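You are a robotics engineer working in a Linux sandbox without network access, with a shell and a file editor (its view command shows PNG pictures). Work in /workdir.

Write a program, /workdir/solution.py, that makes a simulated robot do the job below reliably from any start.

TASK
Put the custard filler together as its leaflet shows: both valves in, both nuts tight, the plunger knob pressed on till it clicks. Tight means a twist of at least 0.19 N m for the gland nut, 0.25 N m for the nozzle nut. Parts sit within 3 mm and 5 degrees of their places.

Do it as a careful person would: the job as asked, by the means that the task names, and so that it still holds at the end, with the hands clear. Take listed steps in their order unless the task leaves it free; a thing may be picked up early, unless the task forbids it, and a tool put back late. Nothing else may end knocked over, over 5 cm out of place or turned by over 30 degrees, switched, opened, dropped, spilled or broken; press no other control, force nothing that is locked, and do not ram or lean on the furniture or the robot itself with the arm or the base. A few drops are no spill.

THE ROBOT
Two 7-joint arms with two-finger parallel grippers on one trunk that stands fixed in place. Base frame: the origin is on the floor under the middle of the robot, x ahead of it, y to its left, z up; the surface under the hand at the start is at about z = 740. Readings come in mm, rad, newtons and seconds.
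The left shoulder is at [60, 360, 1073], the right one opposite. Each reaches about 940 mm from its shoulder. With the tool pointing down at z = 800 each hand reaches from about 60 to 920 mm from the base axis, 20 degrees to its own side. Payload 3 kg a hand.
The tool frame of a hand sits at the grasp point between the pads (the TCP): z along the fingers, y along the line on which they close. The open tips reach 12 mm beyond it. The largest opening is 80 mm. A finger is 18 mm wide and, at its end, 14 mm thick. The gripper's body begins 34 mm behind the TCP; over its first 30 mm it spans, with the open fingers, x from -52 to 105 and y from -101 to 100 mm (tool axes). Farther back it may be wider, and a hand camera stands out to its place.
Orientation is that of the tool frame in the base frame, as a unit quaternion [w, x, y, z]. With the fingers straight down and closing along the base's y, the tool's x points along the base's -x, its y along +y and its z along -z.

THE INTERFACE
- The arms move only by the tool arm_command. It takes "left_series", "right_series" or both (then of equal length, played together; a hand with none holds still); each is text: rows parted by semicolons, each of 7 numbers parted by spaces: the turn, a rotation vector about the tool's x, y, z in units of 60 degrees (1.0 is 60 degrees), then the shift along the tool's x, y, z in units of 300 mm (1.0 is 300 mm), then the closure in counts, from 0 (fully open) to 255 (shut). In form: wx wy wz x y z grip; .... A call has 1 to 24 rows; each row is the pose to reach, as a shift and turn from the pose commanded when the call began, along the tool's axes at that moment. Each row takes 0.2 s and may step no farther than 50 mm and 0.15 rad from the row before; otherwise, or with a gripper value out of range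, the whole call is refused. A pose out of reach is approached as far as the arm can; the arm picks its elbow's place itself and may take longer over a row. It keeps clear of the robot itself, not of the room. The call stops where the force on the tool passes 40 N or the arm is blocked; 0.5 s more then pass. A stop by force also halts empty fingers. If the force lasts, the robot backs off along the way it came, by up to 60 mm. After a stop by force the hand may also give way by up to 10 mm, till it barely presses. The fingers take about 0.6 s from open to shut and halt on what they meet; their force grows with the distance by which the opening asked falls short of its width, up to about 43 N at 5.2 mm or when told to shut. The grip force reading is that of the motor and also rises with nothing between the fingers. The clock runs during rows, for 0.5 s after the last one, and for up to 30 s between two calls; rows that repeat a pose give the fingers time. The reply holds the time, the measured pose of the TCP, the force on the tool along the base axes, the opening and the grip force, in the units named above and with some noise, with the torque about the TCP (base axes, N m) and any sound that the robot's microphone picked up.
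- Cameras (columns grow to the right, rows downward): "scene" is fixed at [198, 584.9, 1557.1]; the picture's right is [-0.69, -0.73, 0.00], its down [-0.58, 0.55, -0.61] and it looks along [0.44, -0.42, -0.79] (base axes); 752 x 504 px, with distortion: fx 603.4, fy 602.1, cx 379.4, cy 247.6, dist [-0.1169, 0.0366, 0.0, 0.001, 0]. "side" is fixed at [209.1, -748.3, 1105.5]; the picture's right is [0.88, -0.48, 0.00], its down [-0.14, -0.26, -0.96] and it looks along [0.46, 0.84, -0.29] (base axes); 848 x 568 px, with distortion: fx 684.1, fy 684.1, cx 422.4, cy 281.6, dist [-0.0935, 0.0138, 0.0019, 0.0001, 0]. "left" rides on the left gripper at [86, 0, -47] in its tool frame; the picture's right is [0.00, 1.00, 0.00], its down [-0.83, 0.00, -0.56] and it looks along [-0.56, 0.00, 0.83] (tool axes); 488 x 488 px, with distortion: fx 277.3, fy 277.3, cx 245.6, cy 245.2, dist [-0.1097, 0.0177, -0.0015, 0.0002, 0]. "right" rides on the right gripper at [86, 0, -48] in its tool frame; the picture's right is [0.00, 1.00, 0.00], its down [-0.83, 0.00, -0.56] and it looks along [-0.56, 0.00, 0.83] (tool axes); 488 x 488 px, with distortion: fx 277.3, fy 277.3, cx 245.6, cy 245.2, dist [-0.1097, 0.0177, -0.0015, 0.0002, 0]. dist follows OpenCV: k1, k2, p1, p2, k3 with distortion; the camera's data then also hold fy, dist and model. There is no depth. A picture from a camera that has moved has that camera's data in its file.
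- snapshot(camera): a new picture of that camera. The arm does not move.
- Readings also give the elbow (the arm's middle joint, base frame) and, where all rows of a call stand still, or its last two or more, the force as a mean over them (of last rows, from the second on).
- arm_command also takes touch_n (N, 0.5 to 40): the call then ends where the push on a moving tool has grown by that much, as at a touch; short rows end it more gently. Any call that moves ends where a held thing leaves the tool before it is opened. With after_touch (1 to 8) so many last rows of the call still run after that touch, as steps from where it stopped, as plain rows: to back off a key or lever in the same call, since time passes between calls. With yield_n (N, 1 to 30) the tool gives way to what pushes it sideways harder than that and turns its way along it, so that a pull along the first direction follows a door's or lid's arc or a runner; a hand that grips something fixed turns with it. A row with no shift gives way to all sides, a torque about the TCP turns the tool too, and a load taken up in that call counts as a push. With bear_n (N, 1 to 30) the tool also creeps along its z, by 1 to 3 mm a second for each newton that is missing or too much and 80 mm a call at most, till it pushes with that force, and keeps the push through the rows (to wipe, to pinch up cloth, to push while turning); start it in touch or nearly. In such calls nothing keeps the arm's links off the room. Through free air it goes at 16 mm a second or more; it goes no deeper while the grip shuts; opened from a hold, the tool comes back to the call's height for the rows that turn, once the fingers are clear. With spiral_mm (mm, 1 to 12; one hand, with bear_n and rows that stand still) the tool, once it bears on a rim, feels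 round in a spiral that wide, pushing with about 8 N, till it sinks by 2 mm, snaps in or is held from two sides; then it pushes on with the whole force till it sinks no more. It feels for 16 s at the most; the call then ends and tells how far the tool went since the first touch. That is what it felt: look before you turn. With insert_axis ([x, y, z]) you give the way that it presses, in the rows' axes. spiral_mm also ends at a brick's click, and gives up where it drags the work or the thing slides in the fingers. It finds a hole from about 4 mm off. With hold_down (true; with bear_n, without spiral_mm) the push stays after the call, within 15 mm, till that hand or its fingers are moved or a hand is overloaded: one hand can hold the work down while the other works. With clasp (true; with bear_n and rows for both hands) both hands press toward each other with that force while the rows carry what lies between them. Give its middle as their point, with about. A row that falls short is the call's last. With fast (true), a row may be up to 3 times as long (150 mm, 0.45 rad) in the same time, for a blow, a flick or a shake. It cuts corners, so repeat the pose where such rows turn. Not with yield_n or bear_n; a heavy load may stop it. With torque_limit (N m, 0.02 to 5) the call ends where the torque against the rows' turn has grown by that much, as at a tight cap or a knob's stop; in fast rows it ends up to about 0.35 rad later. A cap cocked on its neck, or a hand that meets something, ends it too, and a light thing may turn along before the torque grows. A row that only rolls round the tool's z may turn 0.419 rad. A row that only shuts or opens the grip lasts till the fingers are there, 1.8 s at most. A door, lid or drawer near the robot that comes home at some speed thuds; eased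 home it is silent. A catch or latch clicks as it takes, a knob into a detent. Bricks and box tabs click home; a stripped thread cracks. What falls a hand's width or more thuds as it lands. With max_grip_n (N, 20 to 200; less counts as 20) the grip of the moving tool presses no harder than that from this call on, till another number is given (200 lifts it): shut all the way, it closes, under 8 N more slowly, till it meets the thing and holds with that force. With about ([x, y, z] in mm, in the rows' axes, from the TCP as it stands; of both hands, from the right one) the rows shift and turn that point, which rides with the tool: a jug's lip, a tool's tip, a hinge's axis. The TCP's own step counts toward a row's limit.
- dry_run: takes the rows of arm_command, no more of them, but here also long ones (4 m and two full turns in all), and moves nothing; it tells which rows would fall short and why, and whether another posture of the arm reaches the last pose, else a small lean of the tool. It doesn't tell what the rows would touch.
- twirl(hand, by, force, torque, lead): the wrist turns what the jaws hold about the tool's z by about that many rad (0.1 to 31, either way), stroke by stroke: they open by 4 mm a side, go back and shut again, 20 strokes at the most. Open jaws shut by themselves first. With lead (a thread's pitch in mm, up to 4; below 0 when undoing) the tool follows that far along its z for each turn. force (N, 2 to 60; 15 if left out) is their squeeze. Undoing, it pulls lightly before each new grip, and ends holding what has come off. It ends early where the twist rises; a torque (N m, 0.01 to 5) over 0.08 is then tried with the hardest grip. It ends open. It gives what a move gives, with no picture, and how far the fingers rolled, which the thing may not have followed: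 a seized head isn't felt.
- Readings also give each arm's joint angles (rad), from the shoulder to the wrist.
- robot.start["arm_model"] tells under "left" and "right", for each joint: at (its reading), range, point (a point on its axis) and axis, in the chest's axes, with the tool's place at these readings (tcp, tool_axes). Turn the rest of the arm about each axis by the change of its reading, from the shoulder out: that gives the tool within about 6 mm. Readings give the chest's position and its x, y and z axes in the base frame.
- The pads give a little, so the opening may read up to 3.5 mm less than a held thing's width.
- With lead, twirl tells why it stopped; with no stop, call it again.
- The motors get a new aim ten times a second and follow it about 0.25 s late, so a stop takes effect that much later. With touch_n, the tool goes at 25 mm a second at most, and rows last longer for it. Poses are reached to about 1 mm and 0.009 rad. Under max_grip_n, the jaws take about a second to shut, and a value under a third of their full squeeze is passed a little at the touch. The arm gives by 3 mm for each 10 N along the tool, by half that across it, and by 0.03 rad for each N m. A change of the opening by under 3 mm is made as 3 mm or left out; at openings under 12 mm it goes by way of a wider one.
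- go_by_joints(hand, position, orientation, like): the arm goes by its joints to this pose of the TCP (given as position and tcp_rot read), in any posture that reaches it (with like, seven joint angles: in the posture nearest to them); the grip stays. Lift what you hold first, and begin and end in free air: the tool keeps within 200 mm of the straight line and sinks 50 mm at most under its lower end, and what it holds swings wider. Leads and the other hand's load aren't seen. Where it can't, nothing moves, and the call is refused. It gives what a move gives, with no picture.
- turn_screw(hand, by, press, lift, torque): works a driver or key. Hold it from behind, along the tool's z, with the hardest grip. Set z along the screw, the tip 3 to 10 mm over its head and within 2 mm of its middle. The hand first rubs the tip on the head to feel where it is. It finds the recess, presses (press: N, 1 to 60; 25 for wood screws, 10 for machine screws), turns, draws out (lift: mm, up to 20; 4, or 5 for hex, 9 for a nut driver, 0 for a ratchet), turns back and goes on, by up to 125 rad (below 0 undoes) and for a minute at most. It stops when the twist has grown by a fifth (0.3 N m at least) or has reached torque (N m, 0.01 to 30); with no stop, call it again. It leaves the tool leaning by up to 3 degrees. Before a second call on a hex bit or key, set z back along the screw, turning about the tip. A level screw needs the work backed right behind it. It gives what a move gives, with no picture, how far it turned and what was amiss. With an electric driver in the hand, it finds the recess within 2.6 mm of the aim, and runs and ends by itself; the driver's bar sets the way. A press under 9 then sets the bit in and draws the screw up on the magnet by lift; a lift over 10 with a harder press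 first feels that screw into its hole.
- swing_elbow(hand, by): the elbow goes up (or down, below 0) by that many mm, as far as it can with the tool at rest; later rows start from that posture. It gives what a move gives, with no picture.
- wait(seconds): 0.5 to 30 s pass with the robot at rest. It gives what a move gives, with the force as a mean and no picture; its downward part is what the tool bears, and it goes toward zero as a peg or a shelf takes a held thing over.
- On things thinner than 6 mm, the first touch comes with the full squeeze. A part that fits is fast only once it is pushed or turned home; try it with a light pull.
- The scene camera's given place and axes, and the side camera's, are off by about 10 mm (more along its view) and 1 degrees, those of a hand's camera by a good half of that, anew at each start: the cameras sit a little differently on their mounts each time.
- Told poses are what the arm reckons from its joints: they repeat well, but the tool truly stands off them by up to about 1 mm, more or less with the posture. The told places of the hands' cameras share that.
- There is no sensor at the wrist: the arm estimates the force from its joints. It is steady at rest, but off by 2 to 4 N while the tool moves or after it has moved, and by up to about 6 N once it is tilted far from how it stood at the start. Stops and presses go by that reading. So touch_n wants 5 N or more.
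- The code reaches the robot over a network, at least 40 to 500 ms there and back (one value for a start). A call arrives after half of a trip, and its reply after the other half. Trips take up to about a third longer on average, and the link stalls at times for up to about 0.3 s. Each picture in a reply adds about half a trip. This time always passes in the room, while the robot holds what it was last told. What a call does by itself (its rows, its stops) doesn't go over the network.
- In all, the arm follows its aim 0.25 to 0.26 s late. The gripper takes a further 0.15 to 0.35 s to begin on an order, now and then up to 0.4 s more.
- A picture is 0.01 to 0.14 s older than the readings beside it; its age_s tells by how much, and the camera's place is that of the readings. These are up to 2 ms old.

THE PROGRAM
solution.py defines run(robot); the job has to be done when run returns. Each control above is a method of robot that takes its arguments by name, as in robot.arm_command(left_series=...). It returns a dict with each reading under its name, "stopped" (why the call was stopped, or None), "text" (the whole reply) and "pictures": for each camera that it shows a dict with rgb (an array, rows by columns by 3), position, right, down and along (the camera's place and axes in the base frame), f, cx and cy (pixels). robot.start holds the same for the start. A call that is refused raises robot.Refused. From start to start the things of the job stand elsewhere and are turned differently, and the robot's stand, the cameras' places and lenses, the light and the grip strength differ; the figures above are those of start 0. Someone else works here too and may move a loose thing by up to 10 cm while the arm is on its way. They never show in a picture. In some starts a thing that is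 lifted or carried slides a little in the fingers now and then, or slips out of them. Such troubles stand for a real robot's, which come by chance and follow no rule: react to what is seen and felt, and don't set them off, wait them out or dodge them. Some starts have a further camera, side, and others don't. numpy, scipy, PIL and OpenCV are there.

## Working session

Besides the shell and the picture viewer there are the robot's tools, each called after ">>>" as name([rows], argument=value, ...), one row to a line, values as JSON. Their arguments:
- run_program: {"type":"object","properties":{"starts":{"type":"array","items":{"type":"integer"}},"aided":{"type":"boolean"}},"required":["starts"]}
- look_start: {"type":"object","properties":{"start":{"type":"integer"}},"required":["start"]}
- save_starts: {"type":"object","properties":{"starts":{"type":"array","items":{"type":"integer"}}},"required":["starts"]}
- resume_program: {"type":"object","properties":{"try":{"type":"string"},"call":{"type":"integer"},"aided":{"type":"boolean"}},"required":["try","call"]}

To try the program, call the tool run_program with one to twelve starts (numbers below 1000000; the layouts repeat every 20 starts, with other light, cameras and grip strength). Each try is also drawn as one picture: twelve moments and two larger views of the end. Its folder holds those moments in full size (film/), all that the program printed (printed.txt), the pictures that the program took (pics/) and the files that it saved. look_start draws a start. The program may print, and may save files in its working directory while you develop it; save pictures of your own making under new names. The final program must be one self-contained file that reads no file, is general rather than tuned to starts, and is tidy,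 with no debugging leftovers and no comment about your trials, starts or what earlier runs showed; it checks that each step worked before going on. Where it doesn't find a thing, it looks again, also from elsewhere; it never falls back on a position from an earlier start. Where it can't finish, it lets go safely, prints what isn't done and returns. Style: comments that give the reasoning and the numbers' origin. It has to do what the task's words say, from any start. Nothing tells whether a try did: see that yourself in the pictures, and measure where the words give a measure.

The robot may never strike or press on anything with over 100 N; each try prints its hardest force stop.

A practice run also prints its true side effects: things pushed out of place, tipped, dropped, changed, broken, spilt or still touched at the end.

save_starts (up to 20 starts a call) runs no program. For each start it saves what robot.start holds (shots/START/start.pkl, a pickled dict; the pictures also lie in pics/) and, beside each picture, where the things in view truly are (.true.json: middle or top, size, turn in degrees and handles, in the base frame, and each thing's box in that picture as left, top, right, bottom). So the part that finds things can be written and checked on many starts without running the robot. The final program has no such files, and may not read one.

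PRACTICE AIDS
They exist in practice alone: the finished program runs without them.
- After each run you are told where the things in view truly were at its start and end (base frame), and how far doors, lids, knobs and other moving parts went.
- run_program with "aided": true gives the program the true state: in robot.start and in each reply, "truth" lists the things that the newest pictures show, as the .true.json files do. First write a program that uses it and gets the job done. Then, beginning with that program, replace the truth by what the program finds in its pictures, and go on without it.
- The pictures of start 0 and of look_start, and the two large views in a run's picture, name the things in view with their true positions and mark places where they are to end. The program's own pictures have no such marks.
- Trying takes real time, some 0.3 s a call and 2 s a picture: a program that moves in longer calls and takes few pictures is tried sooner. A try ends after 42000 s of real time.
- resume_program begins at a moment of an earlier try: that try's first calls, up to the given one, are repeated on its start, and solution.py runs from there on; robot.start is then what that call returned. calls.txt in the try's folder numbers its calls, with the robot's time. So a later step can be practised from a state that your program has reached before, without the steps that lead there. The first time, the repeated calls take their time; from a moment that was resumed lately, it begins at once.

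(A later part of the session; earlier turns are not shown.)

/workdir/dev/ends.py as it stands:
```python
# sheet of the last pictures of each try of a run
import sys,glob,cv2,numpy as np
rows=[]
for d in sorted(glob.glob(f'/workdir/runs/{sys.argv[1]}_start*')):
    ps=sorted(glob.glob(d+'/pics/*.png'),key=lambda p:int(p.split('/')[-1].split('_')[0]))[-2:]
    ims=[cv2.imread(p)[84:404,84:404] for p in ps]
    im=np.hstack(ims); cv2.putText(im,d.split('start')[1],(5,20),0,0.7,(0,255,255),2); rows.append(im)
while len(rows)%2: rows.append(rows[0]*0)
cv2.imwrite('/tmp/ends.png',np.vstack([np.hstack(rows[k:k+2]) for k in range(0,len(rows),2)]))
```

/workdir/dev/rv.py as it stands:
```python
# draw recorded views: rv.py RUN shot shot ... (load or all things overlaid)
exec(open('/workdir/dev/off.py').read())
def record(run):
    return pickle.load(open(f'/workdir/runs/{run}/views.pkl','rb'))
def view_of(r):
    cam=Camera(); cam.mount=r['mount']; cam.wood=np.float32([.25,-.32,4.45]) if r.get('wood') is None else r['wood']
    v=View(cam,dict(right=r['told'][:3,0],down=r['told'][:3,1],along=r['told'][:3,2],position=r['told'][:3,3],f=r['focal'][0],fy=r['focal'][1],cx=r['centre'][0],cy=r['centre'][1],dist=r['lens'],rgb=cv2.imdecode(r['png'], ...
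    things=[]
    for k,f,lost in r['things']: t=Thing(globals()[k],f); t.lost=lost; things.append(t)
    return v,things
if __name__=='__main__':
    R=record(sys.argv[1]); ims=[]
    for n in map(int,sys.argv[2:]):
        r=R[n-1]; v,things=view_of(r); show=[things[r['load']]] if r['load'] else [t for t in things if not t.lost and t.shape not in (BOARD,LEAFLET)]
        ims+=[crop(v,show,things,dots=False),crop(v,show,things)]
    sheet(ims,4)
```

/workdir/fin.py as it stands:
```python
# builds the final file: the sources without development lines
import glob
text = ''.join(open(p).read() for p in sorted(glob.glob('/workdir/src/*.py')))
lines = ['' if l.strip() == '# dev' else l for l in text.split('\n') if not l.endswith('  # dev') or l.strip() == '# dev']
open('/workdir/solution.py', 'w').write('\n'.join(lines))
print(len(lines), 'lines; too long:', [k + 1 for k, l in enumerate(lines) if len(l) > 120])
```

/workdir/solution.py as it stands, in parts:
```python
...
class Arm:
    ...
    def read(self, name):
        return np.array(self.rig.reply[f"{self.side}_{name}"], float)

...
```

```bash
cd /workdir && cat src/40_arm.py
```

```text
# ---------------------------------------------------------------- arms

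OPEN = 80.0
ROWS = 23  # in one call; they then turn by less than half a turn
FORCE_STOP = 40.0
STIFFNESS = 3.3  # N for each mm that the arm gives along the tool, at the most
GRIP_FORCE = 32  # the pads then slip on a nut at about 0.5 N m, which also keeps its thread from harm


class Trouble(Exception):
    """Something went otherwise than planned, so the step has to be taken up afresh."""


class Kinematics:
    def __init__(self, model, chest, sign):
        self.sign, self.zero = sign, np.array(model["at"])
        self.points, self.hinges = carry(chest, model["point"]), unit(model["axis"]) @ chest[:3, :3].T
        self.tool = chest @ pose(model["tcp"], np.array(model["tool_axes"]).T)
        self.low, self.high = np.array(model["range"]).T + [[0.12], [-0.12]]
        self.low[3] = 0.8  # the arm is fully stretched with its elbow at 0.47; this spares 10 mm

    def azimuth(self, places):
        reach = places - self.points[0]
        return np.arctan2(reach[..., 1], reach[..., 0])

    def forward(self, joints):
        """The tool's place and axes, and each joint's place and hinge, for rows of joint angles."""
        axes, place = np.tile(np.eye(3), (len(joints), 1, 1)), np.zeros((len(joints), 3))
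        points, hinges = [], []
        for point, hinge, angle in zip(self.points, self.hinges, (joints - self.zero).T):
            points.append(place + axes @ point)
            hinges.append(axes @ hinge)
            axes = axes @ turn(angle[:, None] * hinge)
            place = points[-1] - axes @ point
        return place + axes @ self.tool[:3, 3], axes @ self.tool[:3, :3], np.stack(points, 1), np.stack(hinges, 1)

    def solve(self, frames):
        """Joint angles for some tool poses, with the elbow up (damped least squares).

        Also gives their strain: 0 far from the joints' ends, about 1 at one, infinite out of reach.
        """
        azimuth = self.azimuth(frames[:, :3, 3])
        roll = self.sign * (tool_angles(frames)[:, 0] - azimuth)
        middle = (self.low[6] + self.high[6]) / 2
        joints = np.tile([0, 0.4, 0, 1.8, 0, 1.0, 0], (len(frames), 1))
        joints[:, 0], joints[:, 6] = -self.sign * azimuth, middle + wrap(roll - middle)
        for _ in range(16):
            place, axes, points, hinges = self.forward(joints)
            error = np.c_[(frames[:, :3, 3] - place) / 300, rotvec(frames[:, :3, :3] @ axes.swapaxes(1, 2))]
            slopes = np.dstack([np.cross(hinges, place[:, None] - points) / 300, hinges])
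            willing = slopes.copy()
            willing[np.isin(joints[:, 6], (self.low[6], self.high[6])), 6] *= 0.05  # at its end, others take over
            step = willing @ np.linalg.solve(slopes.swapaxes(1, 2) @ willing + 0.002 * np.eye(6), error[..., None])
            joints = np.clip(joints + step[..., 0].clip(-0.4, 0.4), self.low, self.high)
        room = np.minimum(joints - self.low, self.high - joints)
        strain = (ramp(room, 0.5, 0) ** 2 + 4 * (room == 0)).sum(1)
        strain += ramp(np.abs(joints[:, 4]), 1.0, 2.0)  # a far-turned forearm is near the wrist's flip
        return joints, np.where(np.linalg.norm(error, axis=1) < 0.004, strain, np.inf)

    def balls(self, joints):
        """Centres and radii of balls round the wrist and the forearm."""
        place, axes, points, _ = self.forward(joints)
        flange = [place - back * axes[:, :, 2] for back in (135, 180, 225)]
        forearm = [points[:, 5] + share * (points[:, 3] - points[:, 5]) for share in (0, 0.25, 0.5)]
        return np.stack(flange + forearm, 1), np.array([50, 55, 60, 85, 75, 70])


class Arm:
    def __init__(self, rig, side):
        start = rig.robot.start
        self.rig, self.side, self.sign = rig, side, 1 if side == "left" else -1
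        chest = pose(start["chest position"], np.array(start["chest axes"]).T)
        self.kinematics = Kinematics(start["arm_model"][side], chest, self.sign)
        self.camera = Camera()
        self.aim = self.pose  # as last commanded; a push bends the arm away from it
        self.opening, self.parked = OPEN, False
        self.jammed = False  # rows fell short of a pose that the arm should reach
        self.errand, self.setbacks = self.aim, []  # the pose last travelled to, and those where trouble came
        self.load = self.held = None  # the thing in the fingers, and its pose in the tool frame
        self.load_width, self.misses = 0.0, 0  # misses: how often the load has landed beside its seat

    def read(self, name):
        return np.array(self.rig.reply[f"{self.side}_{name}"], float)

    @property
    def pose(self):
        return pose(self.read("position"), Rotation.from_quat(np.roll(self.read("tcp_rot"), -1)).as_matrix())

    @property
    def width(self):
        return float(self.read("width"))

    @property
    def push(self):
        """How hard the hand bears down on what is under it."""
        return self.read("contact_force")[2]

    def look(self):
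        picture = self.rig.robot.snapshot(camera=self.side)["pictures"][self.side]
        return View(self.camera, picture, self.pose, self.width)

    def series(self, frames):
        steps = inverse(self.aim) @ np.array(frames)
        rows = np.c_[rotvec(steps[:, :3, :3]) / (60 * DEG), steps[:, :3, 3] / 300]
        grip = round(255 * (1 - self.opening / OPEN))
        return {self.side + "_series": "; ".join(" ".join(f"{v:.5f}" for v in row) + f" {grip}" for row in rows)}

    def order(self, control, goal, **arguments):
        """Make a move that should end at a goal. Returns why it stopped early, if it did."""
        stop = self.rig.command(control, **arguments)["stopped"]
        self.aim = self.pose if stop else goal
        if self.load:
            self.load.pose = self.pose @ self.held
            if self.width < self.load_width - 3 or "left the tool" in (stop or ""):
                name, self.load.lost, self.load = self.load.shape.name, True, None
                raise Trouble(f"the {name} slipped out of the fingers")
        return stop

    def play(self, frames, **options):
        """Lead the tool through some poses. Returns why it stopped early, if it did."""
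        for first in range(0, len(frames), ROWS):
            rows = frames[first:first + ROWS]
            stop = self.order("arm_command", rows[-1], **self.series(rows), max_grip_n=GRIP_FORCE, **options)
            if stop:
                return stop
        return None

    def postures(self):
        """The joint angles that the plans assume at this pose, and those that the arm has picked."""
        return np.array([self.kinematics.solve(self.pose[None])[0][0], self.read("joint angles")])

    @property
    def twist(self):
        """How far the upper arm has rolled. That adds up, since it often passes through upright."""
        return np.ptp(self.postures()[:, 2])

    def untwist(self, goal):
        quaternion = np.roll(Rotation.from_matrix(goal[:3, :3]).as_quat(), 1)
        self.jammed = False
        with contextlib.suppress(self.rig.robot.Refused):  # then nothing has moved
            self.order("go_by_joints", goal, hand=self.side, position=goal[:3, 3].tolist(),
                       orientation=quaternion.tolist(), like=self.kinematics.solve(goal[None])[0][0].tolist())

    def lift_elbow(self):
        """A sunken elbow would bring the forearm nearer to the things than planned."""
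        planned, picked = self.kinematics.forward(self.postures())[2][:, 3, 2]
        if planned - picked > 30:
            with contextlib.suppress(self.rig.robot.Refused):
                self.order("swing_elbow", self.aim, hand=self.side, by=round(planned - picked))

    def line(self, start, goal, step, swing=None):
        """Poses along a straight line. The heading turns by swing, or else the shorter way."""
        angles, way = tool_angles(start), goal[:3, 3] - start[:3, 3]
        change = wrap(tool_angles(goal) - angles)
        if swing is not None:
            change[0] = swing + wrap(change[0] - swing)
        count = max(1, math.ceil(np.linalg.norm(way) / step), math.ceil(np.abs(change).sum() / 0.13))
        shares = np.arange(1, count + 1) / count
        return np.array([pose(start[:3, 3] + k * way, tool_axes(*(angles + k * change))) for k in shares])

    def swing(self, goal):
        """About how far the heading has to turn to a goal, so that the last joint stays in range."""
        roll = self.kinematics.solve(goal[None])[0][0, 6] - self.read("joint angles")[6]
        return self.sign * roll + self.kinematics.azimuth(goal[:3, 3]) - self.kinematics.azimuth(self.read("position"))

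    def reaches(self, frames):
        return np.isfinite(self.kinematics.solve(np.array(frames))[1])

    def drawn_in(self, frame, reach):
        """A pose moved toward the shoulder till it is that near, and up to 40 mm more if out of reach."""
        out = (frame[:3, 3] - self.kinematics.points[0]) * (1, 1, 0)
        frames = [shifted(frame, unit(out) * (min(0, reach - np.linalg.norm(out)) - k)) for k in range(0, 50, 10)]
        return frames[self.reaches(frames).argmax()]

    def course(self, start, goal):
        """A level path between two poses. Far out, the tool can only turn after coming nearer."""
        path = self.line(start, goal, 40, self.swing(goal))
        for reach in (650, 560, 470):
            if self.reaches(path).all():
                break
            first, last = self.drawn_in(start, reach), self.drawn_in(goal, reach)
            legs = (start, first, 40), (first, last, 40, self.swing(last)), (last, goal, 40)
            path = np.vstack([self.line(*leg) for leg in legs])
        return path

    def sweep(self, path):
        """Follow a path through free air, as far as a dry run finds it in reach."""
        for first in range(0, len(path), ROWS - 1):
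            rows = path[first:first + ROWS - 1]
            if "fall short" in self.rig.robot.dry_run(**self.series(rows))["text"]:
                self.jammed = True
                raise Trouble(f"the {self.side} arm does not reach")
            stop = self.play([*rows, rows[-1]])
            if stop:
                raise Trouble(stop)

    def creep(self, goal, step=4.0):
        """Go slowly in a straight line, up to a touch. Returns whether something was touched.

        Readings jump by some newtons in motion, so a touch counts once it comes again on the spot.
        """
        last = np.full(3, np.inf)
        while self.play(self.line(self.aim, goal, step), touch_n=10):
            if np.linalg.norm(self.pose[:3, 3] - last) < 2:
                return True
            last = self.pose[:3, 3]
        self.lift_elbow()
        return False

    def bear(self, floor, force, until=lambda: False, drag=None):
        """Go straight down to a height, or until the hand pushes with some force; then ease off.

        From the first touch on it goes in short, still steps. Under load the arm also gives sideways;
        with a drag, it is steered to end just that far beside the touch. Returns the height that it got to.
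        """
        limit = min(self.push + force, FORCE_STOP - 2)
        self.play(self.line(self.aim, shifted(self.aim, UP * (floor - self.pose[2, 3])), 1.3), touch_n=8)
        touch = self.pose[:3, 3]
        for _ in range(40):
            step = -UP * np.clip(min((limit - self.push) / STIFFNESS, self.pose[2, 3] - floor), 0, 3)
            aside = np.zeros(3) if drag is None else (touch + drag - self.pose[:3, 3]) * (1, 1, 0)
            if unit(aside) @ self.read("contact_force") > -10:  # more might shift the base
                step += aside.clip(-0.8, 0.8)
            rows = [shifted(self.aim, step * share) for share in (0.5, 1, 1, 1)]
            if np.linalg.norm(step) < 0.5 or until() or self.play(rows):
                break
        end = self.pose
        self.play(self.line(self.aim, pose(end[:3, 3], self.aim[:3, :3]), 3))
        return end[2, 3]

    def settle(self, goal):
        """A move ends up to 1 mm off its aim; a second, short one takes most of that out."""
        for _ in range(2):
            self.aim, miss = self.pose, inverse(self.pose) @ goal
            if np.linalg.norm(miss[:3, 3]) + 50 * np.linalg.norm(rotvec(miss[:3, :3])) > 0.5:
                self.play([*self.line(self.aim, goal, 4), goal])

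    def rise(self, by, step=8.0):
        self.play(self.line(self.aim, shifted(self.aim, UP * by), step))

    def set_opening(self, opening):
        """Move the fingers, and let go of what they hold. A change by under 3 mm would be left out."""
        self.load = None
        if abs(opening - self.opening) >= 3:
            self.opening = min(opening, OPEN)
            self.play([self.aim] * 3)

    def boxes(self):
        """The hand as it is, with a box round its load."""
        boxes = hand_boxes(self.width, BODY_MARGIN)
        if self.load:
            points = carry(self.held, self.load.shape.hull)
            boxes = np.vstack([boxes, [[points.min(0), points.max(0)]]])
        return boxes


class Rig:
    """The robot, with its latest readings and all that it has heard."""

    def __init__(self, robot):
        self.robot, self.reply, self.sounds = robot, robot.start, []
        self.arms = [Arm(self, side) for side in ("left", "right")]

    def command(self, control, **arguments):
        self.reply = getattr(self.robot, control)(**arguments)
        self.sounds += [line for line in self.reply["text"].splitlines() if line.startswith("heard")]
        return self.reply
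```

```bash
cd /workdir && python fin.py && rm -rf src_050 && cp -r src src_050 && python -m pyflakes solution.py; python -c "import ast;ast.parse(open('solution.py').read())"; grep -n -i -E "truth|open\(|pickle|# dev|note\(" solution.py; df -h . | tail -1
```

```text
1906 lines; too long: []
/dev/vda        252G  4.5G   77G   6% /
python3.13: No module named pyflakes
```

>>> run_program(starts=[1516,1537,1558,1579,1592,1609])

```text
start 1516: the program ran to its end; ended at 1580 s after 937 calls; force stops 0; side effects: none; picture: runs/050_start1516/film.png
truly, at the start (base frame, mm): filler pump base middle [695.0, -5.0, 796.0], turned 165.0 degrees; poppet valve middle [674.0, 217.0, 767.0], turned -54.0 degrees; poppet valve middle [721.0, -320.0, 767.0], turned 75.0 degrees; pump plunger middle [563.0, 100.0, 750.0], turned -166.0 degrees; dose collar middle [583.0, -250.0, 747.0], turned -177.0 degrees; filling nozzle middle [795.0, -299.0, 789.0], turned -158.0 degrees; custard hopper middle [780.0, 320.0, 816.0], turned -98.0 degrees; hopper lid middle [663.0, 430.0, 764.0], turned 118.0 degrees; gland nut middle [769.0, 431.0, 758.0], turned 95.0 degrees; plunger knob middle [814.0, -384.0, 766.0], turned -142.0 degrees; nozzle nut middle [745.0, -415.0, 758.0], turned -90.0 degrees; nozzle board middle [755.0, -330.0, 747.0], turned -90.0 degrees; hopper board middle [711.0, 300.0, 755.0], turned -98.0 degrees
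truly, at the end (base frame, mm): filler pump base middle [694.0, -7.0, 796.0], turned 166.0 degrees; poppet valve middle [615.0, 13.0, 806.0], turned -69.0 degrees; poppet valve middle [773.0, -27.0, 805.0], turned 129.0 degrees; pump plunger middle [694.0, -7.0, 838.0], turned 97.0 degrees; dose collar middle [694.0, -7.0, 866.0], turned -162.0 degrees; filling nozzle middle [615.0, 14.0, 843.0], turned -128.0 degrees; custard hopper middle [774.0, -27.0, 856.0], turned -140.0 degrees; hopper lid middle [774.0, -28.0, 929.0], turned 105.0 degrees; gland nut middle [694.0, -7.0, 850.0], turned 13.0 degrees; plunger knob middle [694.0, -7.0, 890.0], turned -99.0 degrees; nozzle nut middle [614.0, 13.0, 809.0], turned 100.0 degrees
Trying again: the knob slipped out of the fingers.
The custard filler is put together.

start 1537: the program ran to its end; ended at 1435 s after 824 calls; force stops 0; side effects: none; picture: runs/050_start1537/film.png
truly, at the start (base frame, mm): filler pump base middle [658.0, -22.0, 796.0], turned -91.0 degrees; poppet valve middle [550.0, -29.0, 757.0], turned 64.0 degrees; poppet valve middle [624.0, -267.0, 767.0], turned 37.0 degrees; pump plunger middle [557.0, 187.0, 800.0], turned -131.0 degrees; dose collar middle [752.0, -207.0, 757.0], turned -26.0 degrees; filling nozzle middle [590.0, -329.0, 789.0], turned 63.0 degrees; custard hopper middle [661.0, 324.0, 816.0], turned -88.0 degrees; hopper lid middle [474.0, 211.0, 764.0], turned 156.0 degrees; gland nut middle [491.0, 340.0, 758.0], turned -167.0 degrees; plunger knob middle [707.0, -329.0, 766.0], turned 60.0 degrees; nozzle nut middle [645.0, -415.0, 758.0], turned -90.0 degrees; hopper board middle [597.0, 291.0, 755.0], turned -88.0 degrees; nozzle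 board middle [655.0, -330.0, 747.0], turned -90.0 degrees
truly, at the end (base frame, mm): filler pump base middle [658.0, -22.0, 796.0], turned -91.0 degrees; poppet valve middle [660.0, 59.0, 805.0], turned 61.0 degrees; poppet valve middle [656.0, -104.0, 805.0], turned 30.0 degrees; pump plunger middle [658.0, -23.0, 838.0], turned -141.0 degrees; dose collar middle [658.0, -23.0, 866.0], turned -4.0 degrees; filling nozzle middle [656.0, -104.0, 843.0], turned 90.0 degrees; custard hopper middle [661.0, 59.0, 856.0], turned -136.0 degrees; hopper lid middle [661.0, 60.0, 929.0], turned 131.0 degrees; gland nut middle [658.0, -22.0, 850.0], turned 169.0 degrees; plunger knob middle [658.0, -23.0, 890.0], turned 80.0 degrees; nozzle nut middle [656.0, -104.0, 809.0], turned -133.0 degrees; nozzle board middle [655.0, -330.0, 747.0], turned -90.0 degrees; hopper board middle [597.0, 291.0, 755.0], turned -88.0 degrees; checked napkin middle [775.0, -644.0, 758.0], its own corners [[812.0, -611.0, 741.0], [871.0, -702.0, 741.0], [787.0, -741.0, 741.0], [645.0, -535.0, 741.0]], 28% lying open
The custard filler is put together.

start 1558: the program ran to its end; ended at 1742 s after 904 calls; force stops 0; side effects: none; picture: runs/050_start1558/film.png
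truly, at the start (base frame, mm): filler pump base middle [769.0, -79.0, 796.0], turned -101.0 degrees; poppet valve middle [693.0, 112.0, 767.0], turned 84.0 degrees; poppet valve middle [726.0, -344.0, 767.0], turned 158.0 degrees; pump plunger middle [640.0, 29.0, 790.0], turned -81.0 degrees; dose collar middle [588.0, -244.0, 747.0], turned -174.0 degrees; filling nozzle middle [794.0, -328.0, 789.0], turned 126.0 degrees; custard hopper middle [720.0, 203.0, 816.0], turned 31.0 degrees; hopper lid middle [562.0, 231.0, 760.0], turned -61.0 degrees; gland nut middle [565.0, 119.0, 755.0], turned 1.0 degrees; plunger knob middle [766.0, -402.0, 766.0], turned -102.0 degrees; nozzle nut middle [717.0, -474.0, 758.0], turned -66.0 degrees; hopper board middle [720.0, 217.0, 755.0], turned -92.0 degrees; nozzle board middle [755.0, -380.0, 747.0], turned -90.0 degrees
truly, at the end (base frame, mm): filler pump base middle [770.0, -79.0, 796.0], turned -101.0 degrees; poppet valve middle [786.0, 1.0, 805.0], turned 34.0 degrees; poppet valve middle [754.0, -160.0, 805.0], turned -161.0 degrees; pump plunger middle [770.0, -79.0, 838.0], turned -86.0 degrees; dose collar middle [770.0, -79.0, 866.0], turned -170.0 degrees; filling nozzle middle [754.0, -160.0, 843.0], turned 136.0 degrees; custard hopper middle [786.0, 1.0, 856.0], turned -15.0 degrees; hopper lid middle [786.0, 2.0, 929.0], turned 103.0 degrees; gland nut middle [770.0, -79.0, 850.0], turned 17.0 degrees; plunger knob middle [770.0, -79.0, 890.0], turned -72.0 degrees; nozzle nut middle [754.0, -160.0, 809.0], turned -60.0 degrees
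The custard filler is put together.

start 1579: the program ran to its end; ended at 1579 s after 873 calls; force stops 1, the hardest at 40 N; side effects: none; picture: runs/050_start1579/film.png
truly, at the start (base frame, mm): filler pump base middle [575.0, -20.0, 796.0], turned -90.0 degrees; poppet valve middle [603.0, 163.0, 767.0], turned -24.0 degrees; poppet valve middle [573.0, -303.0, 767.0], turned 142.0 degrees; pump plunger middle [671.0, 221.0, 800.0], turned -79.0 degrees; dose collar middle [436.0, -406.0, 757.0], turned 67.0 degrees; filling nozzle middle [518.0, -265.0, 789.0], turned -125.0 degrees; custard hopper middle [593.0, 289.0, 816.0], turned 61.0 degrees; hopper lid middle [458.0, 56.0, 754.0], turned 53.0 degrees; gland nut middle [485.0, 186.0, 758.0], turned -121.0 degrees; plunger knob middle [603.0, -410.0, 766.0], turned 91.0 degrees; nozzle nut middle [526.0, -415.0, 758.0], turned -171.0 degrees; nozzle board middle [551.0, -332.0, 747.0], turned -92.0 degrees; checked napkin middle [675.0, -644.0, 758.0], its own corners [[712.0, -611.0, 741.0], [771.0, -702.0, 741.0], [687.0, -741.0, 741.0], [545.0, -535.0, 741.0]], 28% lying open; hopper board middle [564.0, 302.0, 755.0], turned -107.0 degrees
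truly, at the end (base frame, mm): filler pump base middle [575.0, -20.0, 796.0], turned -90.0 degrees; poppet valve middle [575.0, 62.0, 805.0], turned -61.0 degrees; poppet valve middle [575.0, -102.0, 805.0], turned 169.0 degrees; pump plunger middle [576.0, -19.0, 838.0], turned -122.0 degrees; dose collar middle [575.0, -19.0, 866.0], turned 109.0 degrees; filling nozzle middle [575.0, -101.0, 843.0], turned -99.0 degrees; custard hopper middle [575.0, 62.0, 856.0], turned 30.0 degrees; hopper lid middle [575.0, 63.0, 929.0], turned 69.0 degrees; gland nut middle [575.0, -20.0, 850.0], turned -135.0 degrees; plunger knob middle [576.0, -19.0, 890.0], turned 129.0 degrees; nozzle nut middle [575.0, -102.0, 809.0], turned -118.0 degrees; checked napkin middle [675.0, -644.0, 758.0], its own corners [[712.0, -611.0, 741.0], [771.0, -702.0, 741.0], [687.0, -741.0, 741.0], [545.0, -535.0, 741.0]], 28% lying open; nozzle board middle [551.0, -332.0, 747.0], turned -92.0 degrees; hopper board middle [564.0, 302.0, 755.0], turned -107.0 degrees
Trying again: the valve does not sit in its place.
The custard filler is put together.

start 1592: the program ran to its end; ended at 1844 s after 1017 calls; force stops 0; side effects: none; picture: runs/050_start1592/film.png
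truly, at the start (base frame, mm): filler pump base middle [793.0, -19.0, 796.0], turned -96.0 degrees; poppet valve middle [884.0, 181.0, 767.0], turned 97.0 degrees; poppet valve middle [695.0, -260.0, 767.0], turned -90.0 degrees; pump plunger middle [627.0, 489.0, 749.0], turned 4.0 degrees; dose collar middle [577.0, -177.0, 747.0], turned -90.0 degrees; filling nozzle middle [697.0, -303.0, 789.0], turned -89.0 degrees; custard hopper middle [732.0, 310.0, 816.0], turned 69.0 degrees; hopper lid middle [601.0, 133.0, 762.0], turned -1.0 degrees; gland nut middle [589.0, 270.0, 758.0], turned -113.0 degrees; plunger knob middle [821.0, -340.0, 766.0], turned -100.0 degrees; nozzle nut middle [724.0, -418.0, 758.0], turned 57.0 degrees; hopper board middle [724.0, 288.0, 755.0], turned -79.0 degrees; nozzle board middle [755.0, -330.0, 747.0], turned -90.0 degrees
truly, at the end (base frame, mm): filler pump base middle [792.0, -19.0, 796.0], turned -96.0 degrees; poppet valve middle [801.0, 62.0, 805.0], turned 82.0 degrees; poppet valve middle [784.0, -101.0, 805.0], turned -159.0 degrees; pump plunger middle [793.0, -19.0, 838.0], turned -128.0 degrees; dose collar middle [793.0, -19.0, 866.0], turned -83.0 degrees; filling nozzle middle [784.0, -101.0, 843.0], turned 80.0 degrees; custard hopper middle [801.0, 62.0, 856.0], turned 31.0 degrees; hopper lid middle [801.0, 62.0, 929.0], turned 151.0 degrees; gland nut middle [792.0, -19.0, 850.0], turned -83.0 degrees; plunger knob middle [793.0, -19.0, 890.0], turned -78.0 degrees; nozzle nut middle [784.0, -101.0, 809.0], turned -106.0 degrees
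Trying again: the nozzle slipped out of the fingers.
Trying again: the nozzle does not go in.
The custard filler is put together.

start 1609: the program ran to its end; ended at 2632 s after 1716 calls; force stops 0; side effects: none; picture: runs/050_start1609/film.png
truly, at the start (base frame, mm): filler pump base middle [763.0, 87.0, 796.0], turned -16.0 degrees; poppet valve middle [820.0, 243.0, 757.0], turned -41.0 degrees; poppet valve middle [659.0, -191.0, 767.0], turned 90.0 degrees; pump plunger middle [755.0, 179.0, 761.0], turned 5.0 degrees; dose collar middle [606.0, -214.0, 757.0], turned 9.0 degrees; filling nozzle middle [769.0, -173.0, 789.0], turned -95.0 degrees; custard hopper middle [736.0, 455.0, 816.0], turned -69.0 degrees; hopper lid middle [590.0, 474.0, 764.0], turned -132.0 degrees; gland nut middle [558.0, 98.0, 748.0], turned -155.0 degrees; plunger knob middle [742.0, -239.0, 766.0], turned -20.0 degrees; nozzle nut middle [662.0, -292.0, 758.0], turned -171.0 degrees; nozzle board middle [692.0, -237.0, 747.0], turned -95.0 degrees; hopper board middle [691.0, 379.0, 755.0], turned -78.0 degrees
truly, at the end (base frame, mm): filler pump base middle [768.0, 91.0, 796.0], turned -14.0 degrees; poppet valve middle [688.0, 111.0, 805.0], turned -57.0 degrees; poppet valve middle [848.0, 71.0, 805.0], turned 72.0 degrees; pump plunger middle [768.0, 91.0, 838.0], turned -61.0 degrees; dose collar middle [768.0, 90.0, 866.0], turned 32.0 degrees; filling nozzle middle [847.0, 71.0, 843.0], turned -115.0 degrees; custard hopper middle [688.0, 110.0, 856.0], turned -94.0 degrees; hopper lid middle [688.0, 110.0, 929.0], turned -170.0 degrees; gland nut middle [768.0, 91.0, 850.0], turned -152.0 degrees; plunger knob middle [768.0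, 91.0, 890.0], turned -114.0 degrees; nozzle nut middle [847.0, 71.0, 809.0], turned -115.0 degrees; hopper board middle [691.0, 379.0, 755.0], turned -78.0 degrees
Trying again: the nozzle nut is not where it was.
Trying again: the plunger is not where it was.
Trying again: the plunger slipped out of the fingers.
Trying again: the knob slipped out of the fingers.
The custard filler is put together.
```

```bash
cd /workdir && python dev/ends.py 050 && ls runs/050_start1516
```

```text
calls.txt
film
film.png
pics
printed.txt
solution.py
```

View /tmp/ends.png

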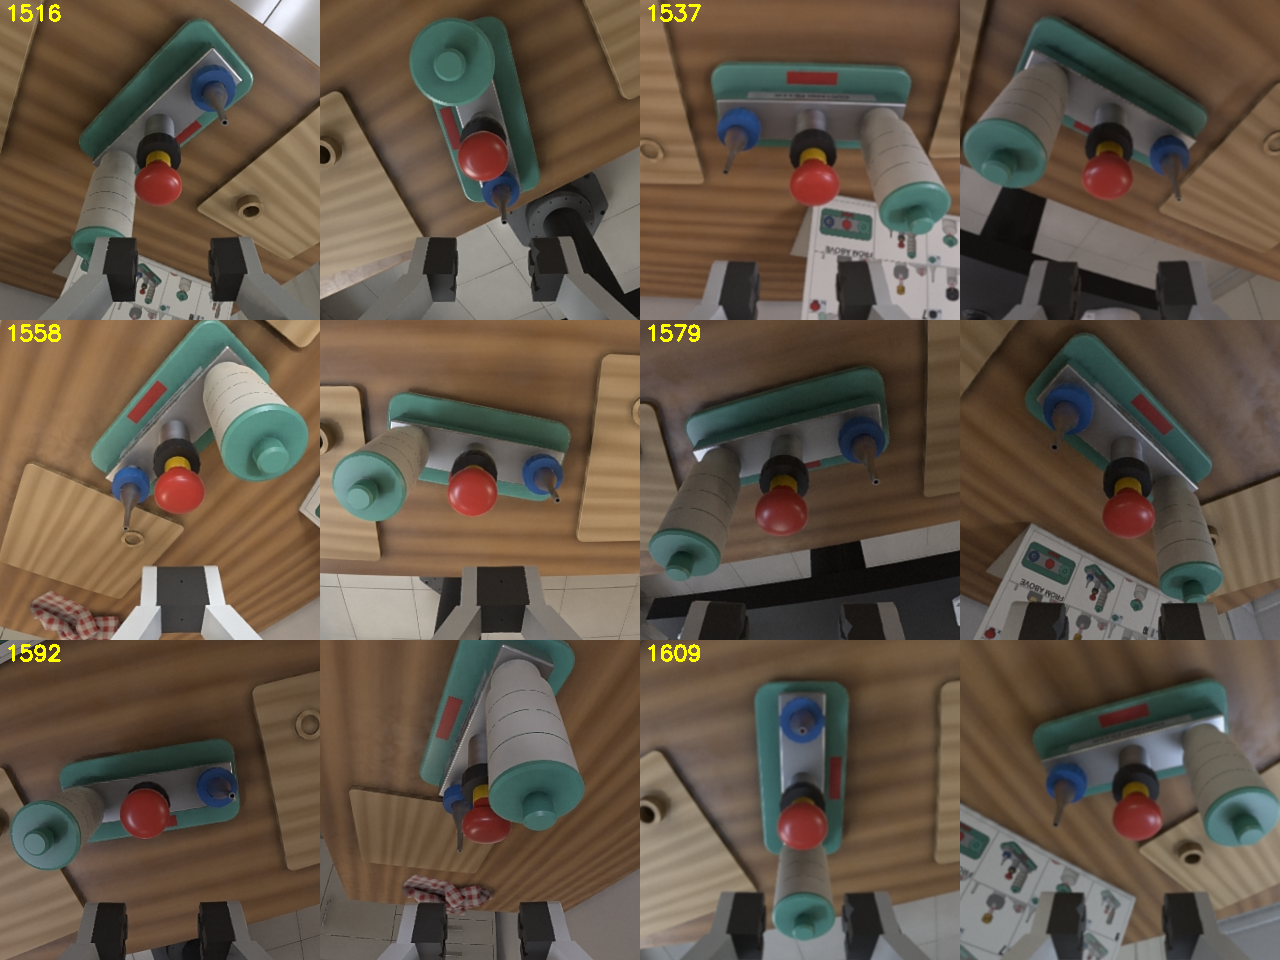

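```bash
cd /workdir && export OPENBLAS_NUM_THREADS=1; cat dev/t36.py; for r in 043 044 045 049; do echo == $r; timeout 200 python dev/t36.py $r 2>&1 | tail -14; done
```

```text
# true tilt and height of mounted parts, as last seen
import pickle,glob,sys,re,numpy as np
for pat in sys.argv[1:]:
  for d in sorted(glob.glob(f'/workdir/runs/{pat}*')):
    try: R=pickle.load(open(d+'/views.pkl','rb'))
    except OSError: continue
    last={}; hist={}
    for k,r in enumerate(R):
        b=[t for t in r['truth'] if t['name']=='filler pump base' and 'centre' in t]
        if not r['things']: continue
        base=r['things'][0][1]
        for t in r['truth']:
            if 'centre' not in t or 'tilt' not in t: continue
            p=(np.array(t['centre'])-base[:3,3])@base[:3,:3]
            if abs(p[1])<6 and min(abs(p[0]+82),abs(p[0]),abs(p[0]-82))<6 and p[2]>55 and t['name']!='filler pump base':
                key=t['name'].split()[-1][:5]+('' if 'valve' not in t['name'] else '-' if p[0]<0 else '+')+('G' if 'gland' in t['name'] else '')
                last[key]=(t['centre'][2],t['tilt'])
                if 'valve' in key and t['centre'][2]<812:
                    h=hist.setdefault(key,[]); v=(t['centre'][2],t['tilt'])
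                    if not h or h[-1]!=v: h.append(v)
    P=re.findall(r'pressed (\S+)',open(d+'/log.txt').read())
    print(d.split('/')[-1],{k:' '.join('%.0f/%.0f'%v for v in h) for k,h in hist.items()},'p',' '.join(P),'| others tilt>1:',{k:v for k,v in last.items() if v[1]>1 and 'valve' not in k and v[1]<179})
== 043
== 044
044_start727 {'valve-': '805/0', 'valve+': '806/5 805/0'} p 0.2 0.9 0.1 0.3 | others tilt>1: {}
044_start744 {'valve-': '806/4 805/1', 'valve+': '805/1 805/0'} p 1.2 0.6 -0.3 0.2 | others tilt>1: {}
044_start747 {'valve-': '805/0', 'valve+': '805/1'} p 0.1 0.2 0.1 | others tilt>1: {}
044_start777 {'valve-': '805/2 805/1', 'valve+': '805/1 805/0'} p 0.4 0.2 0.6 | others tilt>1: {}
044_start785 {'valve-': '805/0', 'valve+': '805/2'} p -0.1 0.8 0.6 | others tilt>1: {}
== 045
045_start708 {'valve-': '805/0', 'valve+': '805/0'} p 0.2 0.3 0.8 | others tilt>1: {}
045_start733 {'valve-': '805/0', 'valve+': '805/1 805/0'} p 0.7 0.4 0.7 | others tilt>1: {}
045_start743 {'valve-': '805/0', 'valve+': '805/0'} p 0.7 0.4 1.3 | others tilt>1: {}
045_start766 {'valve-': '805/1 805/0', 'valve+': '806/4 806/5 805/0'} p 0.2 1.4 0.4 0.4 | others tilt>1: {}
045_start772 {'valve-': '806/3 805/0', 'valve+': '805/1 805/0'} p -0.1 -0.9 0.4 0.8 | others tilt>1: {}
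045_start799 {'valve-': '806/3 805/2', 'valve+': '805/0'} p 1.0 0.4 1.0 | others tilt>1: {}
== 049
049_start1336 {'valve-': '805/0', 'valve+': '805/1 805/0'} p 0.0 -0.0 0.7 | others tilt>1: {}
049_start1369 {'valve-': '806/4 805/0', 'valve+': '806/0 805/1'} p 1.0 -0.2 0.2 0.5 | others tilt>1: {}
049_start1382 {'valve-': '805/1 805/0', 'valve+': '805/0'} p -0.0 -0.5 0.9 | others tilt>1: {}
049_start1411 {'valve-': '805/0', 'valve+': '805/0'} p 0.2 0.1 0.8 | others tilt>1: {}
049_start1414 {'valve-': '805/0', 'valve+': '806/3'} p -0.5 0.6 0.4 | others tilt>1: {}
```

```bash
cd /workdir && ls runs/050_start1516/film runs/050_start1516/pics | head -40; cat dev/oj.py; sed -n 1,5p runs/050_start1516/calls.txt | cut -c1-300
```

```text
runs/050_start1516/film:
00_0s.png
01_40s.png
02_92s.png
03_185s.png
04_264s.png
05_369s.png
06_568s.png
07_787s.png
08_973s.png
09_1140s.png
10_1406s.png
11_1580s.png

runs/050_start1516/pics:
000_left.json
000_left.png
000_right.json
000_right.png
000_scene.json
000_scene.png
000_side.json
000_side.png
010_left.json
010_left.png
013_left.json
013_left.png
017_left.json
017_left.png
022_left.json
022_left.png
028_left.json
028_left.png
033_left.json
033_left.png
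044_right.json
044_right.png
047_right.json
047_right.png
051_right.json
# offline job at a recorded shot
exec(open('/workdir/dev/rv.py').read().split("if __name__")[0]); exec(open('/workdir/dev/t11.py').read().split("if __name__")[0].split("\n",2)[2])
def job_at(run,shot):
    R=record(run); r=R[shot-1]; job=Job(FakeRobot(104)); d=pickle.load(open(f'/workdir/runs/{run}/scene.pkl','rb'))
    v,things=view_of(r); sc=job.scene=Scene.__new__(Scene)
    sc.base, sc.furniture, sc.parts = things[0], things[1:6], things[6:]; sc.leaflet = sc.furniture[0]
    for k in ('top', 'covered', 'cloth', 'area'): setattr(sc, k, d[k])
    sc.mounted = [p for p in sc.parts if np.abs(within(sc.base.pose, p.pose[:3, 3])[1]) < 5 and np.abs(within(sc.base.pose, p.pose[:3, 3])[0]) < 90 and p.pose[2,3]>780]
    for arm in job.arms:
        f=r['tool'] if arm.side==r['side'] else pose((470,540*arm.sign,1070),tool_axes(0)); arm.parked=arm.side!=r['side']
        job.rig.reply.update({arm.side+'_position':f[:3,3],arm.side+'_tcp_rot':np.roll(Rotation.from_matrix(f[:3,:3]).as_quat(),1),arm.side+'_width':r['width'],arm.side+'_joint angles':arm.kinematics.solve(f[None])[0][0]}); arm.aim=f
    return job,v,r
1 0.1 s dry_run
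2 1.3 s arm_command
3 1.3 s dry_run
4 3.3 s arm_command
5 3.3 s dry_run
```

```bash
cd /workdir && cat src/30_vision.py; cat runs/050_start1516/pics/010_left.json; ls runs/050_start1516/pics/*.png | xargs -n1 basename | tr '\n' ' '
```

```text
# ---------------------------------------------------------------- pictures

def hand_boxes(width, margin=0.0):
    """The gripper as boxes in its tool frame, from its description and from pictures of it."""
    fingers = [box((-half, half), sorted(side * (width / 2 + np.array([0, thick]))), z) for side in (-1, 1)
               for half, thick, z in ((9, 14.5, (-9, 12.1)), (10.5, 20, (-20, -9)), (10.5, 26, (-35, -20)))]
    body = [box((-17.8, 17.8), (-101, 101), (-100, -34.4)),  # palm
            box((-52.3, -18), (-19, 19), (-100, -44)),  # connector
            box((73, 110), (-19, 19), (-85, -45)),  # camera
            box((18, 85), (-15, 15), (-105, -70)),  # its stalk
            box((-32, 32), (-104, 110), (-120, -80)),  # flange and cable
            box((-47, 47), (-100, 0), (-147, -103))]  # handle on the wrist
    return np.array(fingers + [bounds + [[-margin], [margin]] for bounds in body])


def corners(boxes, count=2):
    """The corners of some boxes, or a lattice of count points a side in each."""
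    low, high = np.reshape(boxes, (-1, 2, 1, 3)).swapaxes(0, 1)
    return (low + (high - low) * np.indices([count] * 3).reshape(3, -1).T / (count - 1)).reshape(-1, 3)


def tints(image):
    """The logarithms of red/green, blue/green and brightness. Cast and exposure only shift them."""
    logs = np.log(image + 4)
    return np.dstack([logs[..., 0] - logs[..., 1], logs[..., 2] - logs[..., 1], logs.mean(2)])


class Camera:
    """What is peculiar to a hand's camera."""

    def __init__(self):
        self.mount = np.eye(4)  # how it truly sits, as a correction to its told pose
        self.wood = None  # the tint that it gives to the table

    def learn_tint(self, views):
        """The table before the robot is mostly bare, so the median there is the wood's."""
        places = np.stack(np.meshgrid(np.arange(620, 900, 12), np.arange(-400, 400, 12), TABLE), -1)[:, :, 0]
        shown = [(view, view.project(places)) for view in views if view.camera is self]
        seen = [tints(sample(view.image, pixels))[sample(view.clear, pixels) > 0] for view, pixels in shown]
        self.wood = np.median(np.vstack(seen), axis=0)


class View:
    def __init__(self, camera, picture, tool, width):
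        self.camera, self.tool, self.width = camera, tool, width
        axes = Rotation.from_matrix(np.column_stack([picture[k] for k in ("right", "down", "along")]))
        self.told = pose(picture["position"], axes.as_matrix())
        self.focal = np.array([picture["f"], picture.get("fy", picture["f"])])
        self.centre = np.array([picture["cx"], picture["cy"]])
        self.lens = picture.get("dist", [0] * 5)
        self.rgb = np.asarray(picture["rgb"])
        self.image = cv2.GaussianBlur(self.rgb.astype(np.float32), (0, 0), 0.7)
        self.fingers = hand_boxes(width)[:7]  # with the palm
        self.planes = {}

    @property
    def pose(self):
        return self.told @ self.camera.mount

    @property
    def eye(self):
        return self.pose[:3, 3]

    def paints(self):
        """For each paint a picture of how well the pixels match it.

        Tints are measured from the wood in the same picture. Grey then lies at (-0.25, 0.33), green
        at (-0.63, 0.25), blue at (-0.6, 0.73), red at (0.65, 0.15) and yellow at (0, -0.6).
        """
        tint = tints(self.image) - self.camera.wood
        a, b = tint[::4, ::4, 0], tint[::4, ::4, 1]
        wood = tint[::4, ::4][(a - b > -0.16) & (np.abs(a - 0.04) < 0.2) & (np.abs(b + 0.05) < 0.22)]
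        usual = np.zeros((200, 3), np.float32)  # counts only where no wood shows
        a, b, light = cv2.split(tint - np.median(np.vstack([wood, usual]), axis=0))
        green = ramp(a, -0.36, -0.5) * ramp(b, 0.52, 0.42)
        blue = ramp(a, -0.3, -0.42) * ramp(b, 0.46, 0.6)
        pale = (1.9 * b - 1.5 * a) * (1 - green) * (1 - blue)  # 0 on wood, 1 on grey
        grey, wood = ramp(pale, 0.3, 0.65), ramp(np.hypot(a, b), 0.28, 0.14)
        paints = {"red": ramp(a, 0.2, 0.42) * ramp(b, -0.4, -0.2), "green": green, "blue": blue,
                  "yellow": ramp(b, -0.18, -0.36) * ramp(a, 0.3, 0.15), "steel": ramp(pale, 0.1, 0.55),
                  "white": grey * ramp(light, -0.5, 0.0), "black": grey * ramp(light, 0.1, -0.35), "bore": grey,
                  "wood": wood, "light wood": wood * ramp(light, -1, 1)}
        return {name: np.uint8(255 * picture + 0.5) for name, picture in paints.items()}

    def paint(self, name, pixels):
        return sample(self.paints[name], pixels) / np.float32(255)

    def grain(self):
        """Edge strength (0 to 1) with the edge's direction as a doubled angle, in two channels."""
        dx, dy = (cv2.Sobel(self.image, cv2.CV_32F, k, 1 - k, scale=1 / 8) for k in (1, 0))
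        field = np.dstack([(dx * dx - dy * dy).sum(2), (2 * dx * dy).sum(2)])
        field /= (self.image.mean(2, keepdims=True) + 20) / 100
        return field / (np.linalg.norm(field, axis=2, keepdims=True) + 6 ** 2)

    def soft_grain(self):
        return cv2.GaussianBlur(self.grain, (0, 0), 1.0)

    def clear(self):
        """A picture that is 0 on the hand itself and at the border, and 1 elsewhere."""
        mask = np.zeros(self.rgb.shape[:2], np.uint8)
        mask[3:-3, 3:-3] = 1
        for bounds in self.fingers:
            outline = self.project(carry(self.tool, corners(bounds, 5)))
            cv2.fillConvexPoly(mask, cv2.convexHull(outline.astype(np.int32)), 0)
        return cv2.erode(mask, np.ones((7, 7)))

    def project(self, points):
        local = within(self.pose, points)
        x, y = np.moveaxis(local[..., :2] / np.maximum(local[..., 2:], 1e-3), -1, 0).clip(-1.6, 1.6)
        k1, k2, p1, p2, k3 = self.lens
        r = x * x + y * y
        scale = 1 + r * (k1 + r * (k2 + r * k3))
        bent = x * scale + 2 * p1 * x * y + p2 * (r + 2 * x * x), y * scale + 2 * p2 * x * y + p1 * (r + 2 * y * y)
        return np.stack(bent, -1) * self.focal + self.centre

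    def slopes(self, points):
        """How the pixel of each point moves for each mm along the base's axes."""
        return (self.project(points[:, None] + 0.1 * np.eye(3)) - self.project(points)[:, None]) * 10

    def shows(self, points, others=()):
        """Which points lie in the picture, clear of the fingers and of the other things."""
        pixels = self.project(points)
        free = ((pixels > 4) & (pixels < np.array(self.rgb.shape[1::-1]) - 5)).all(1)
        local, eye = within(self.tool, points), within(self.tool, self.eye)
        for bounds in self.fingers:
            free &= ~box_blocks(bounds, local, eye)
        sight = unit(points - self.eye)
        for other in others:
            behind = free & (np.linalg.norm(np.cross(other.middle - self.eye, sight), axis=1) < other.shape.size)
            if behind.any():
                free[behind] = ~other.shape.blocks(within(other.pose, points[behind]), within(other.pose, self.eye))
        return free

    def share(self, thing, others=()):
        """How much of a thing's near side the picture shows."""
        skin = thing.shape.skin[::len(thing.shape.skin) // 250 + 1]
        spots, eye = skin[:, :3] + 0.3 * skin[:, 3:], within(thing.pose, self.eye)
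        near = ((unit(eye - spots) * skin[:, 3:]).sum(1) > 0.3) & ~thing.shape.blocks(spots, eye)
        return self.shows(carry(thing.pose, spots[near]), others).sum() / max(1, near.sum())

    def edges(self, thing, others=()):
        """A thing's edges as seen here: points, pixels, outward normals in the picture, weights."""
        rows = thing.shape.edges(within(thing.pose, self.eye))
        rows = rows[self.shows(carry(thing.pose, rows[:, :3] + 0.15 * rows[:, 6:9]), others)]
        points = carry(thing.pose, rows[:, :3])
        pixels = self.project(points)
        along, out = (self.project(carry(thing.pose, rows[:, :3] + 0.1 * rows[:, k:k + 3])) - pixels for k in (3, 6))
        normals = unit(along)[:, ::-1] * [1, -1]
        normals *= np.where((normals * out).sum(1) < 0, -1, 1)[:, None]
        length = np.linalg.norm(along, axis=1) * 10 * np.linalg.norm(points - self.eye, axis=1) / self.focal[0]
        return points, pixels, normals, rows[:, 9] * np.minimum(length, 1)

    def offsets(self, pixels, normals, reach):
        """How far along its normal the nearest strong edge lies from each pixel, and how sure that is."""
        steps = np.arange(-reach - 1, reach + 1.1, 0.5)
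        line = pixels[:, None] + normals[:, None] * steps[:, None]
        aside = normals[:, None, ::-1] * [1, -1]
        colours = sum(sample(self.image, line + k * aside, cv2.INTER_CUBIC) for k in (-1, 0, 1)) / 3
        slope = np.linalg.norm(colours[:, 2:] - colours[:, :-2], axis=2)
        slope /= np.sqrt(colours[:, 1:-1].mean(2) + 20) / 10  # edges in shadow count alike
        low, mid, high = slope[:, :-2], slope[:, 1:-1], slope[:, 2:]
        merit = ((mid >= low) & (mid > high)) * np.sqrt(mid) * np.exp(-0.5 * (steps[2:-2] / (0.8 * reach)) ** 2)
        best = np.arange(len(pixels)), merit.argmax(1)
        low, mid, high = low[best], mid[best], high[best]
        offsets = steps[2:-2][best[1]] + 0.25 * (low - high) / np.minimum(low - 2 * mid + high, -1e-6)
        sure = (merit[best] > 0) * np.clip((mid - 2.5) / 8, 0, 1)
        return np.where(sure > 0, offsets, 0), sure


def sample(image, pixels, method=cv2.INTER_LINEAR):
    return cv2.remap(image, pixels.astype(np.float32), None, method, borderMode=cv2.BORDER_REPLICATE)


class Thing:
    def __init__(self, shape, frame, match=0.0):
        self.shape, self.pose, self.match = shape, frame, match
        self.lost = False
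        self.confirmed = False  # it was thought lost, but turned up where it had been

    @property
    def middle(self):
        return carry(self.pose, self.shape.middle)

    @property
    def axis(self):
        return self.pose[:3, 2]

    @property
    def tilt(self):
        return math.acos(np.clip(self.axis[2], -1, 1))


FREE = (20, 20, 20, 1, 1, 1)
STANDING = (20, 20, 0.5, 0.002, 0.002, 1)


def refine(thing, views, others=(), slack=FREE, reaches=(3, 2, 2), axes=np.eye(3), pivot=None, cameras=()):
    """Move a thing until its edges lie on those in the pictures (robust Gauss-Newton).

    slack tells how far it is likely to be off, along and about the given axes through the pivot.
    The mounts of the given cameras are fitted along with it.
    """
    start = thing.pose
    pivot = thing.shape.middle if pivot is None else pivot
    # The mounts are off by about 6 mm and 0.6 degrees, says the robot's description.
    stiffness = 1 / np.r_[slack, np.tile([5, 5, 10, 0.01, 0.01, 0.01], len(cameras))] ** 2
    for reach in reaches:
        centre = carry(thing.pose, pivot)
        slopes, misses, weights = [np.zeros((0, len(stiffness)))], [[]], [[]]
        for view in views:
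            points, pixels, normals, weight = view.edges(thing, others)
            if len(points) < 5:
                continue
            miss, sure = view.offsets(pixels, normals, reach)
            pull = (view.slopes(points) * normals[:, None]).sum(2)
            slope = np.zeros((len(points), len(stiffness)))
            slope[:, :6] = np.c_[pull @ axes, np.cross(points - centre, pull) @ axes]
            if view.camera in cameras:
                k, own = 6 + 6 * cameras.index(view.camera), view.pose[:3, :3]
                slope[:, k:k + 6] = -np.c_[pull @ own, np.cross(points - view.eye, pull) @ own]
            slopes.append(slope), misses.append(miss), weights.append(weight * sure)
        slope, miss, weight = np.vstack(slopes), np.concatenate(misses), np.concatenate(weights)
        gone = np.r_[(centre - carry(start, pivot)) @ axes, rotvec(thing.pose[:3, :3] @ start[:3, :3].T) @ axes]
        for camera in cameras:
            gone = np.r_[gone, camera.mount[:3, 3], rotvec(camera.mount[:3, :3])]
        step = np.zeros(len(stiffness))
        for scale in (0.6, 0.4, 0.3, 0.25):
            trust = weight / (1 + ((miss - slope @ step) / (scale * reach)) ** 2)
            step = np.linalg.solve((slope.T * trust) @ slope + np.diag(stiffness),
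                                   slope.T @ (trust * miss) - stiffness * gone)
        thing.pose = pose(centre + axes @ step[:3], turn(axes @ step[3:6])) @ pose(-centre) @ thing.pose
        for camera, change in zip(cameras, step[6:].reshape(-1, 6)):
            camera.mount = camera.mount @ pose(change[:3], turn(change[3:]))
{"position": [560.7, 499.9, 1100.1], "right": [1.0, 0.0008, -0.0045], "down": [0.0015, -0.9869, 0.1616], "along": [-0.0043, -0.1616, -0.9869], "f": 277.3, "cx": 245.6, "cy": 245.2, "fy": 277.3, "dist": [-0.1097, 0.0177, -0.0015, 0.0002, 0], "model": "radial", "age_s": 0.046}000_left.png 000_right.png 000_scene.png 000_side.png 010_left.png 013_left.png 017_left.png 022_left.png 028_left.png 033_left.png 044_right.png 047_right.png 051_right.png 054_right.png 060_right.png 065_right.png 072_right.png 075_right.png 081_right.png 095_left.png 099_left.png 106_left.png 120_right.png 125_right.png 133_right.png 138_right.png 142_right.png 153_right.png 155_right.png 175_right.png 199_right.png 202_right.png 208_right.png 219_left.png 224_left.png 234_left.png 236_left.png 263_left.png 284_left.png 287_left.png 292_left.png 304_right.png 307_right.png 318_right.png 320_right.png 335_right.png 338_right.png 343_right.png 352_right.png 355_right.png 368_right.png 370_right.png 387_right.png 421_right.png 453_right.png 488_right.png 493_right.png 496_right.png 504_left.png 509_left.png 521_left.png 538_left.png 541_left.png 546_left.png 553_left.png 556_left.png 569_left.png 571_left.png 591_left.png 594_left.png 599_left.png 605_left.png 608_left.png 619_left.png 621_left.png 637_left.png 661_left.png 685_left.png 717_left.png 720_left.png 725_left.png 736_right.png 740_right.png 750_right.png 752_right.png 767_right.png 770_right.png 776_right.png 782_right.png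 785_right.png 797_right.png 800_right.png 805_right.png 811_right.png 814_right.png 825_right.png 827_right.png 842_right.png 858_right.png 861_right.png 866_right.png 878_left.png 881_left.png 891_left.png 894_left.png 910_left.png 917_left.png 925_left.png 929_left.png 932_left.png 942_left.png 944_left.png 959_left.png 967_left.png 974_left.png 979_left.png 983_left.png 990_left.png 
```

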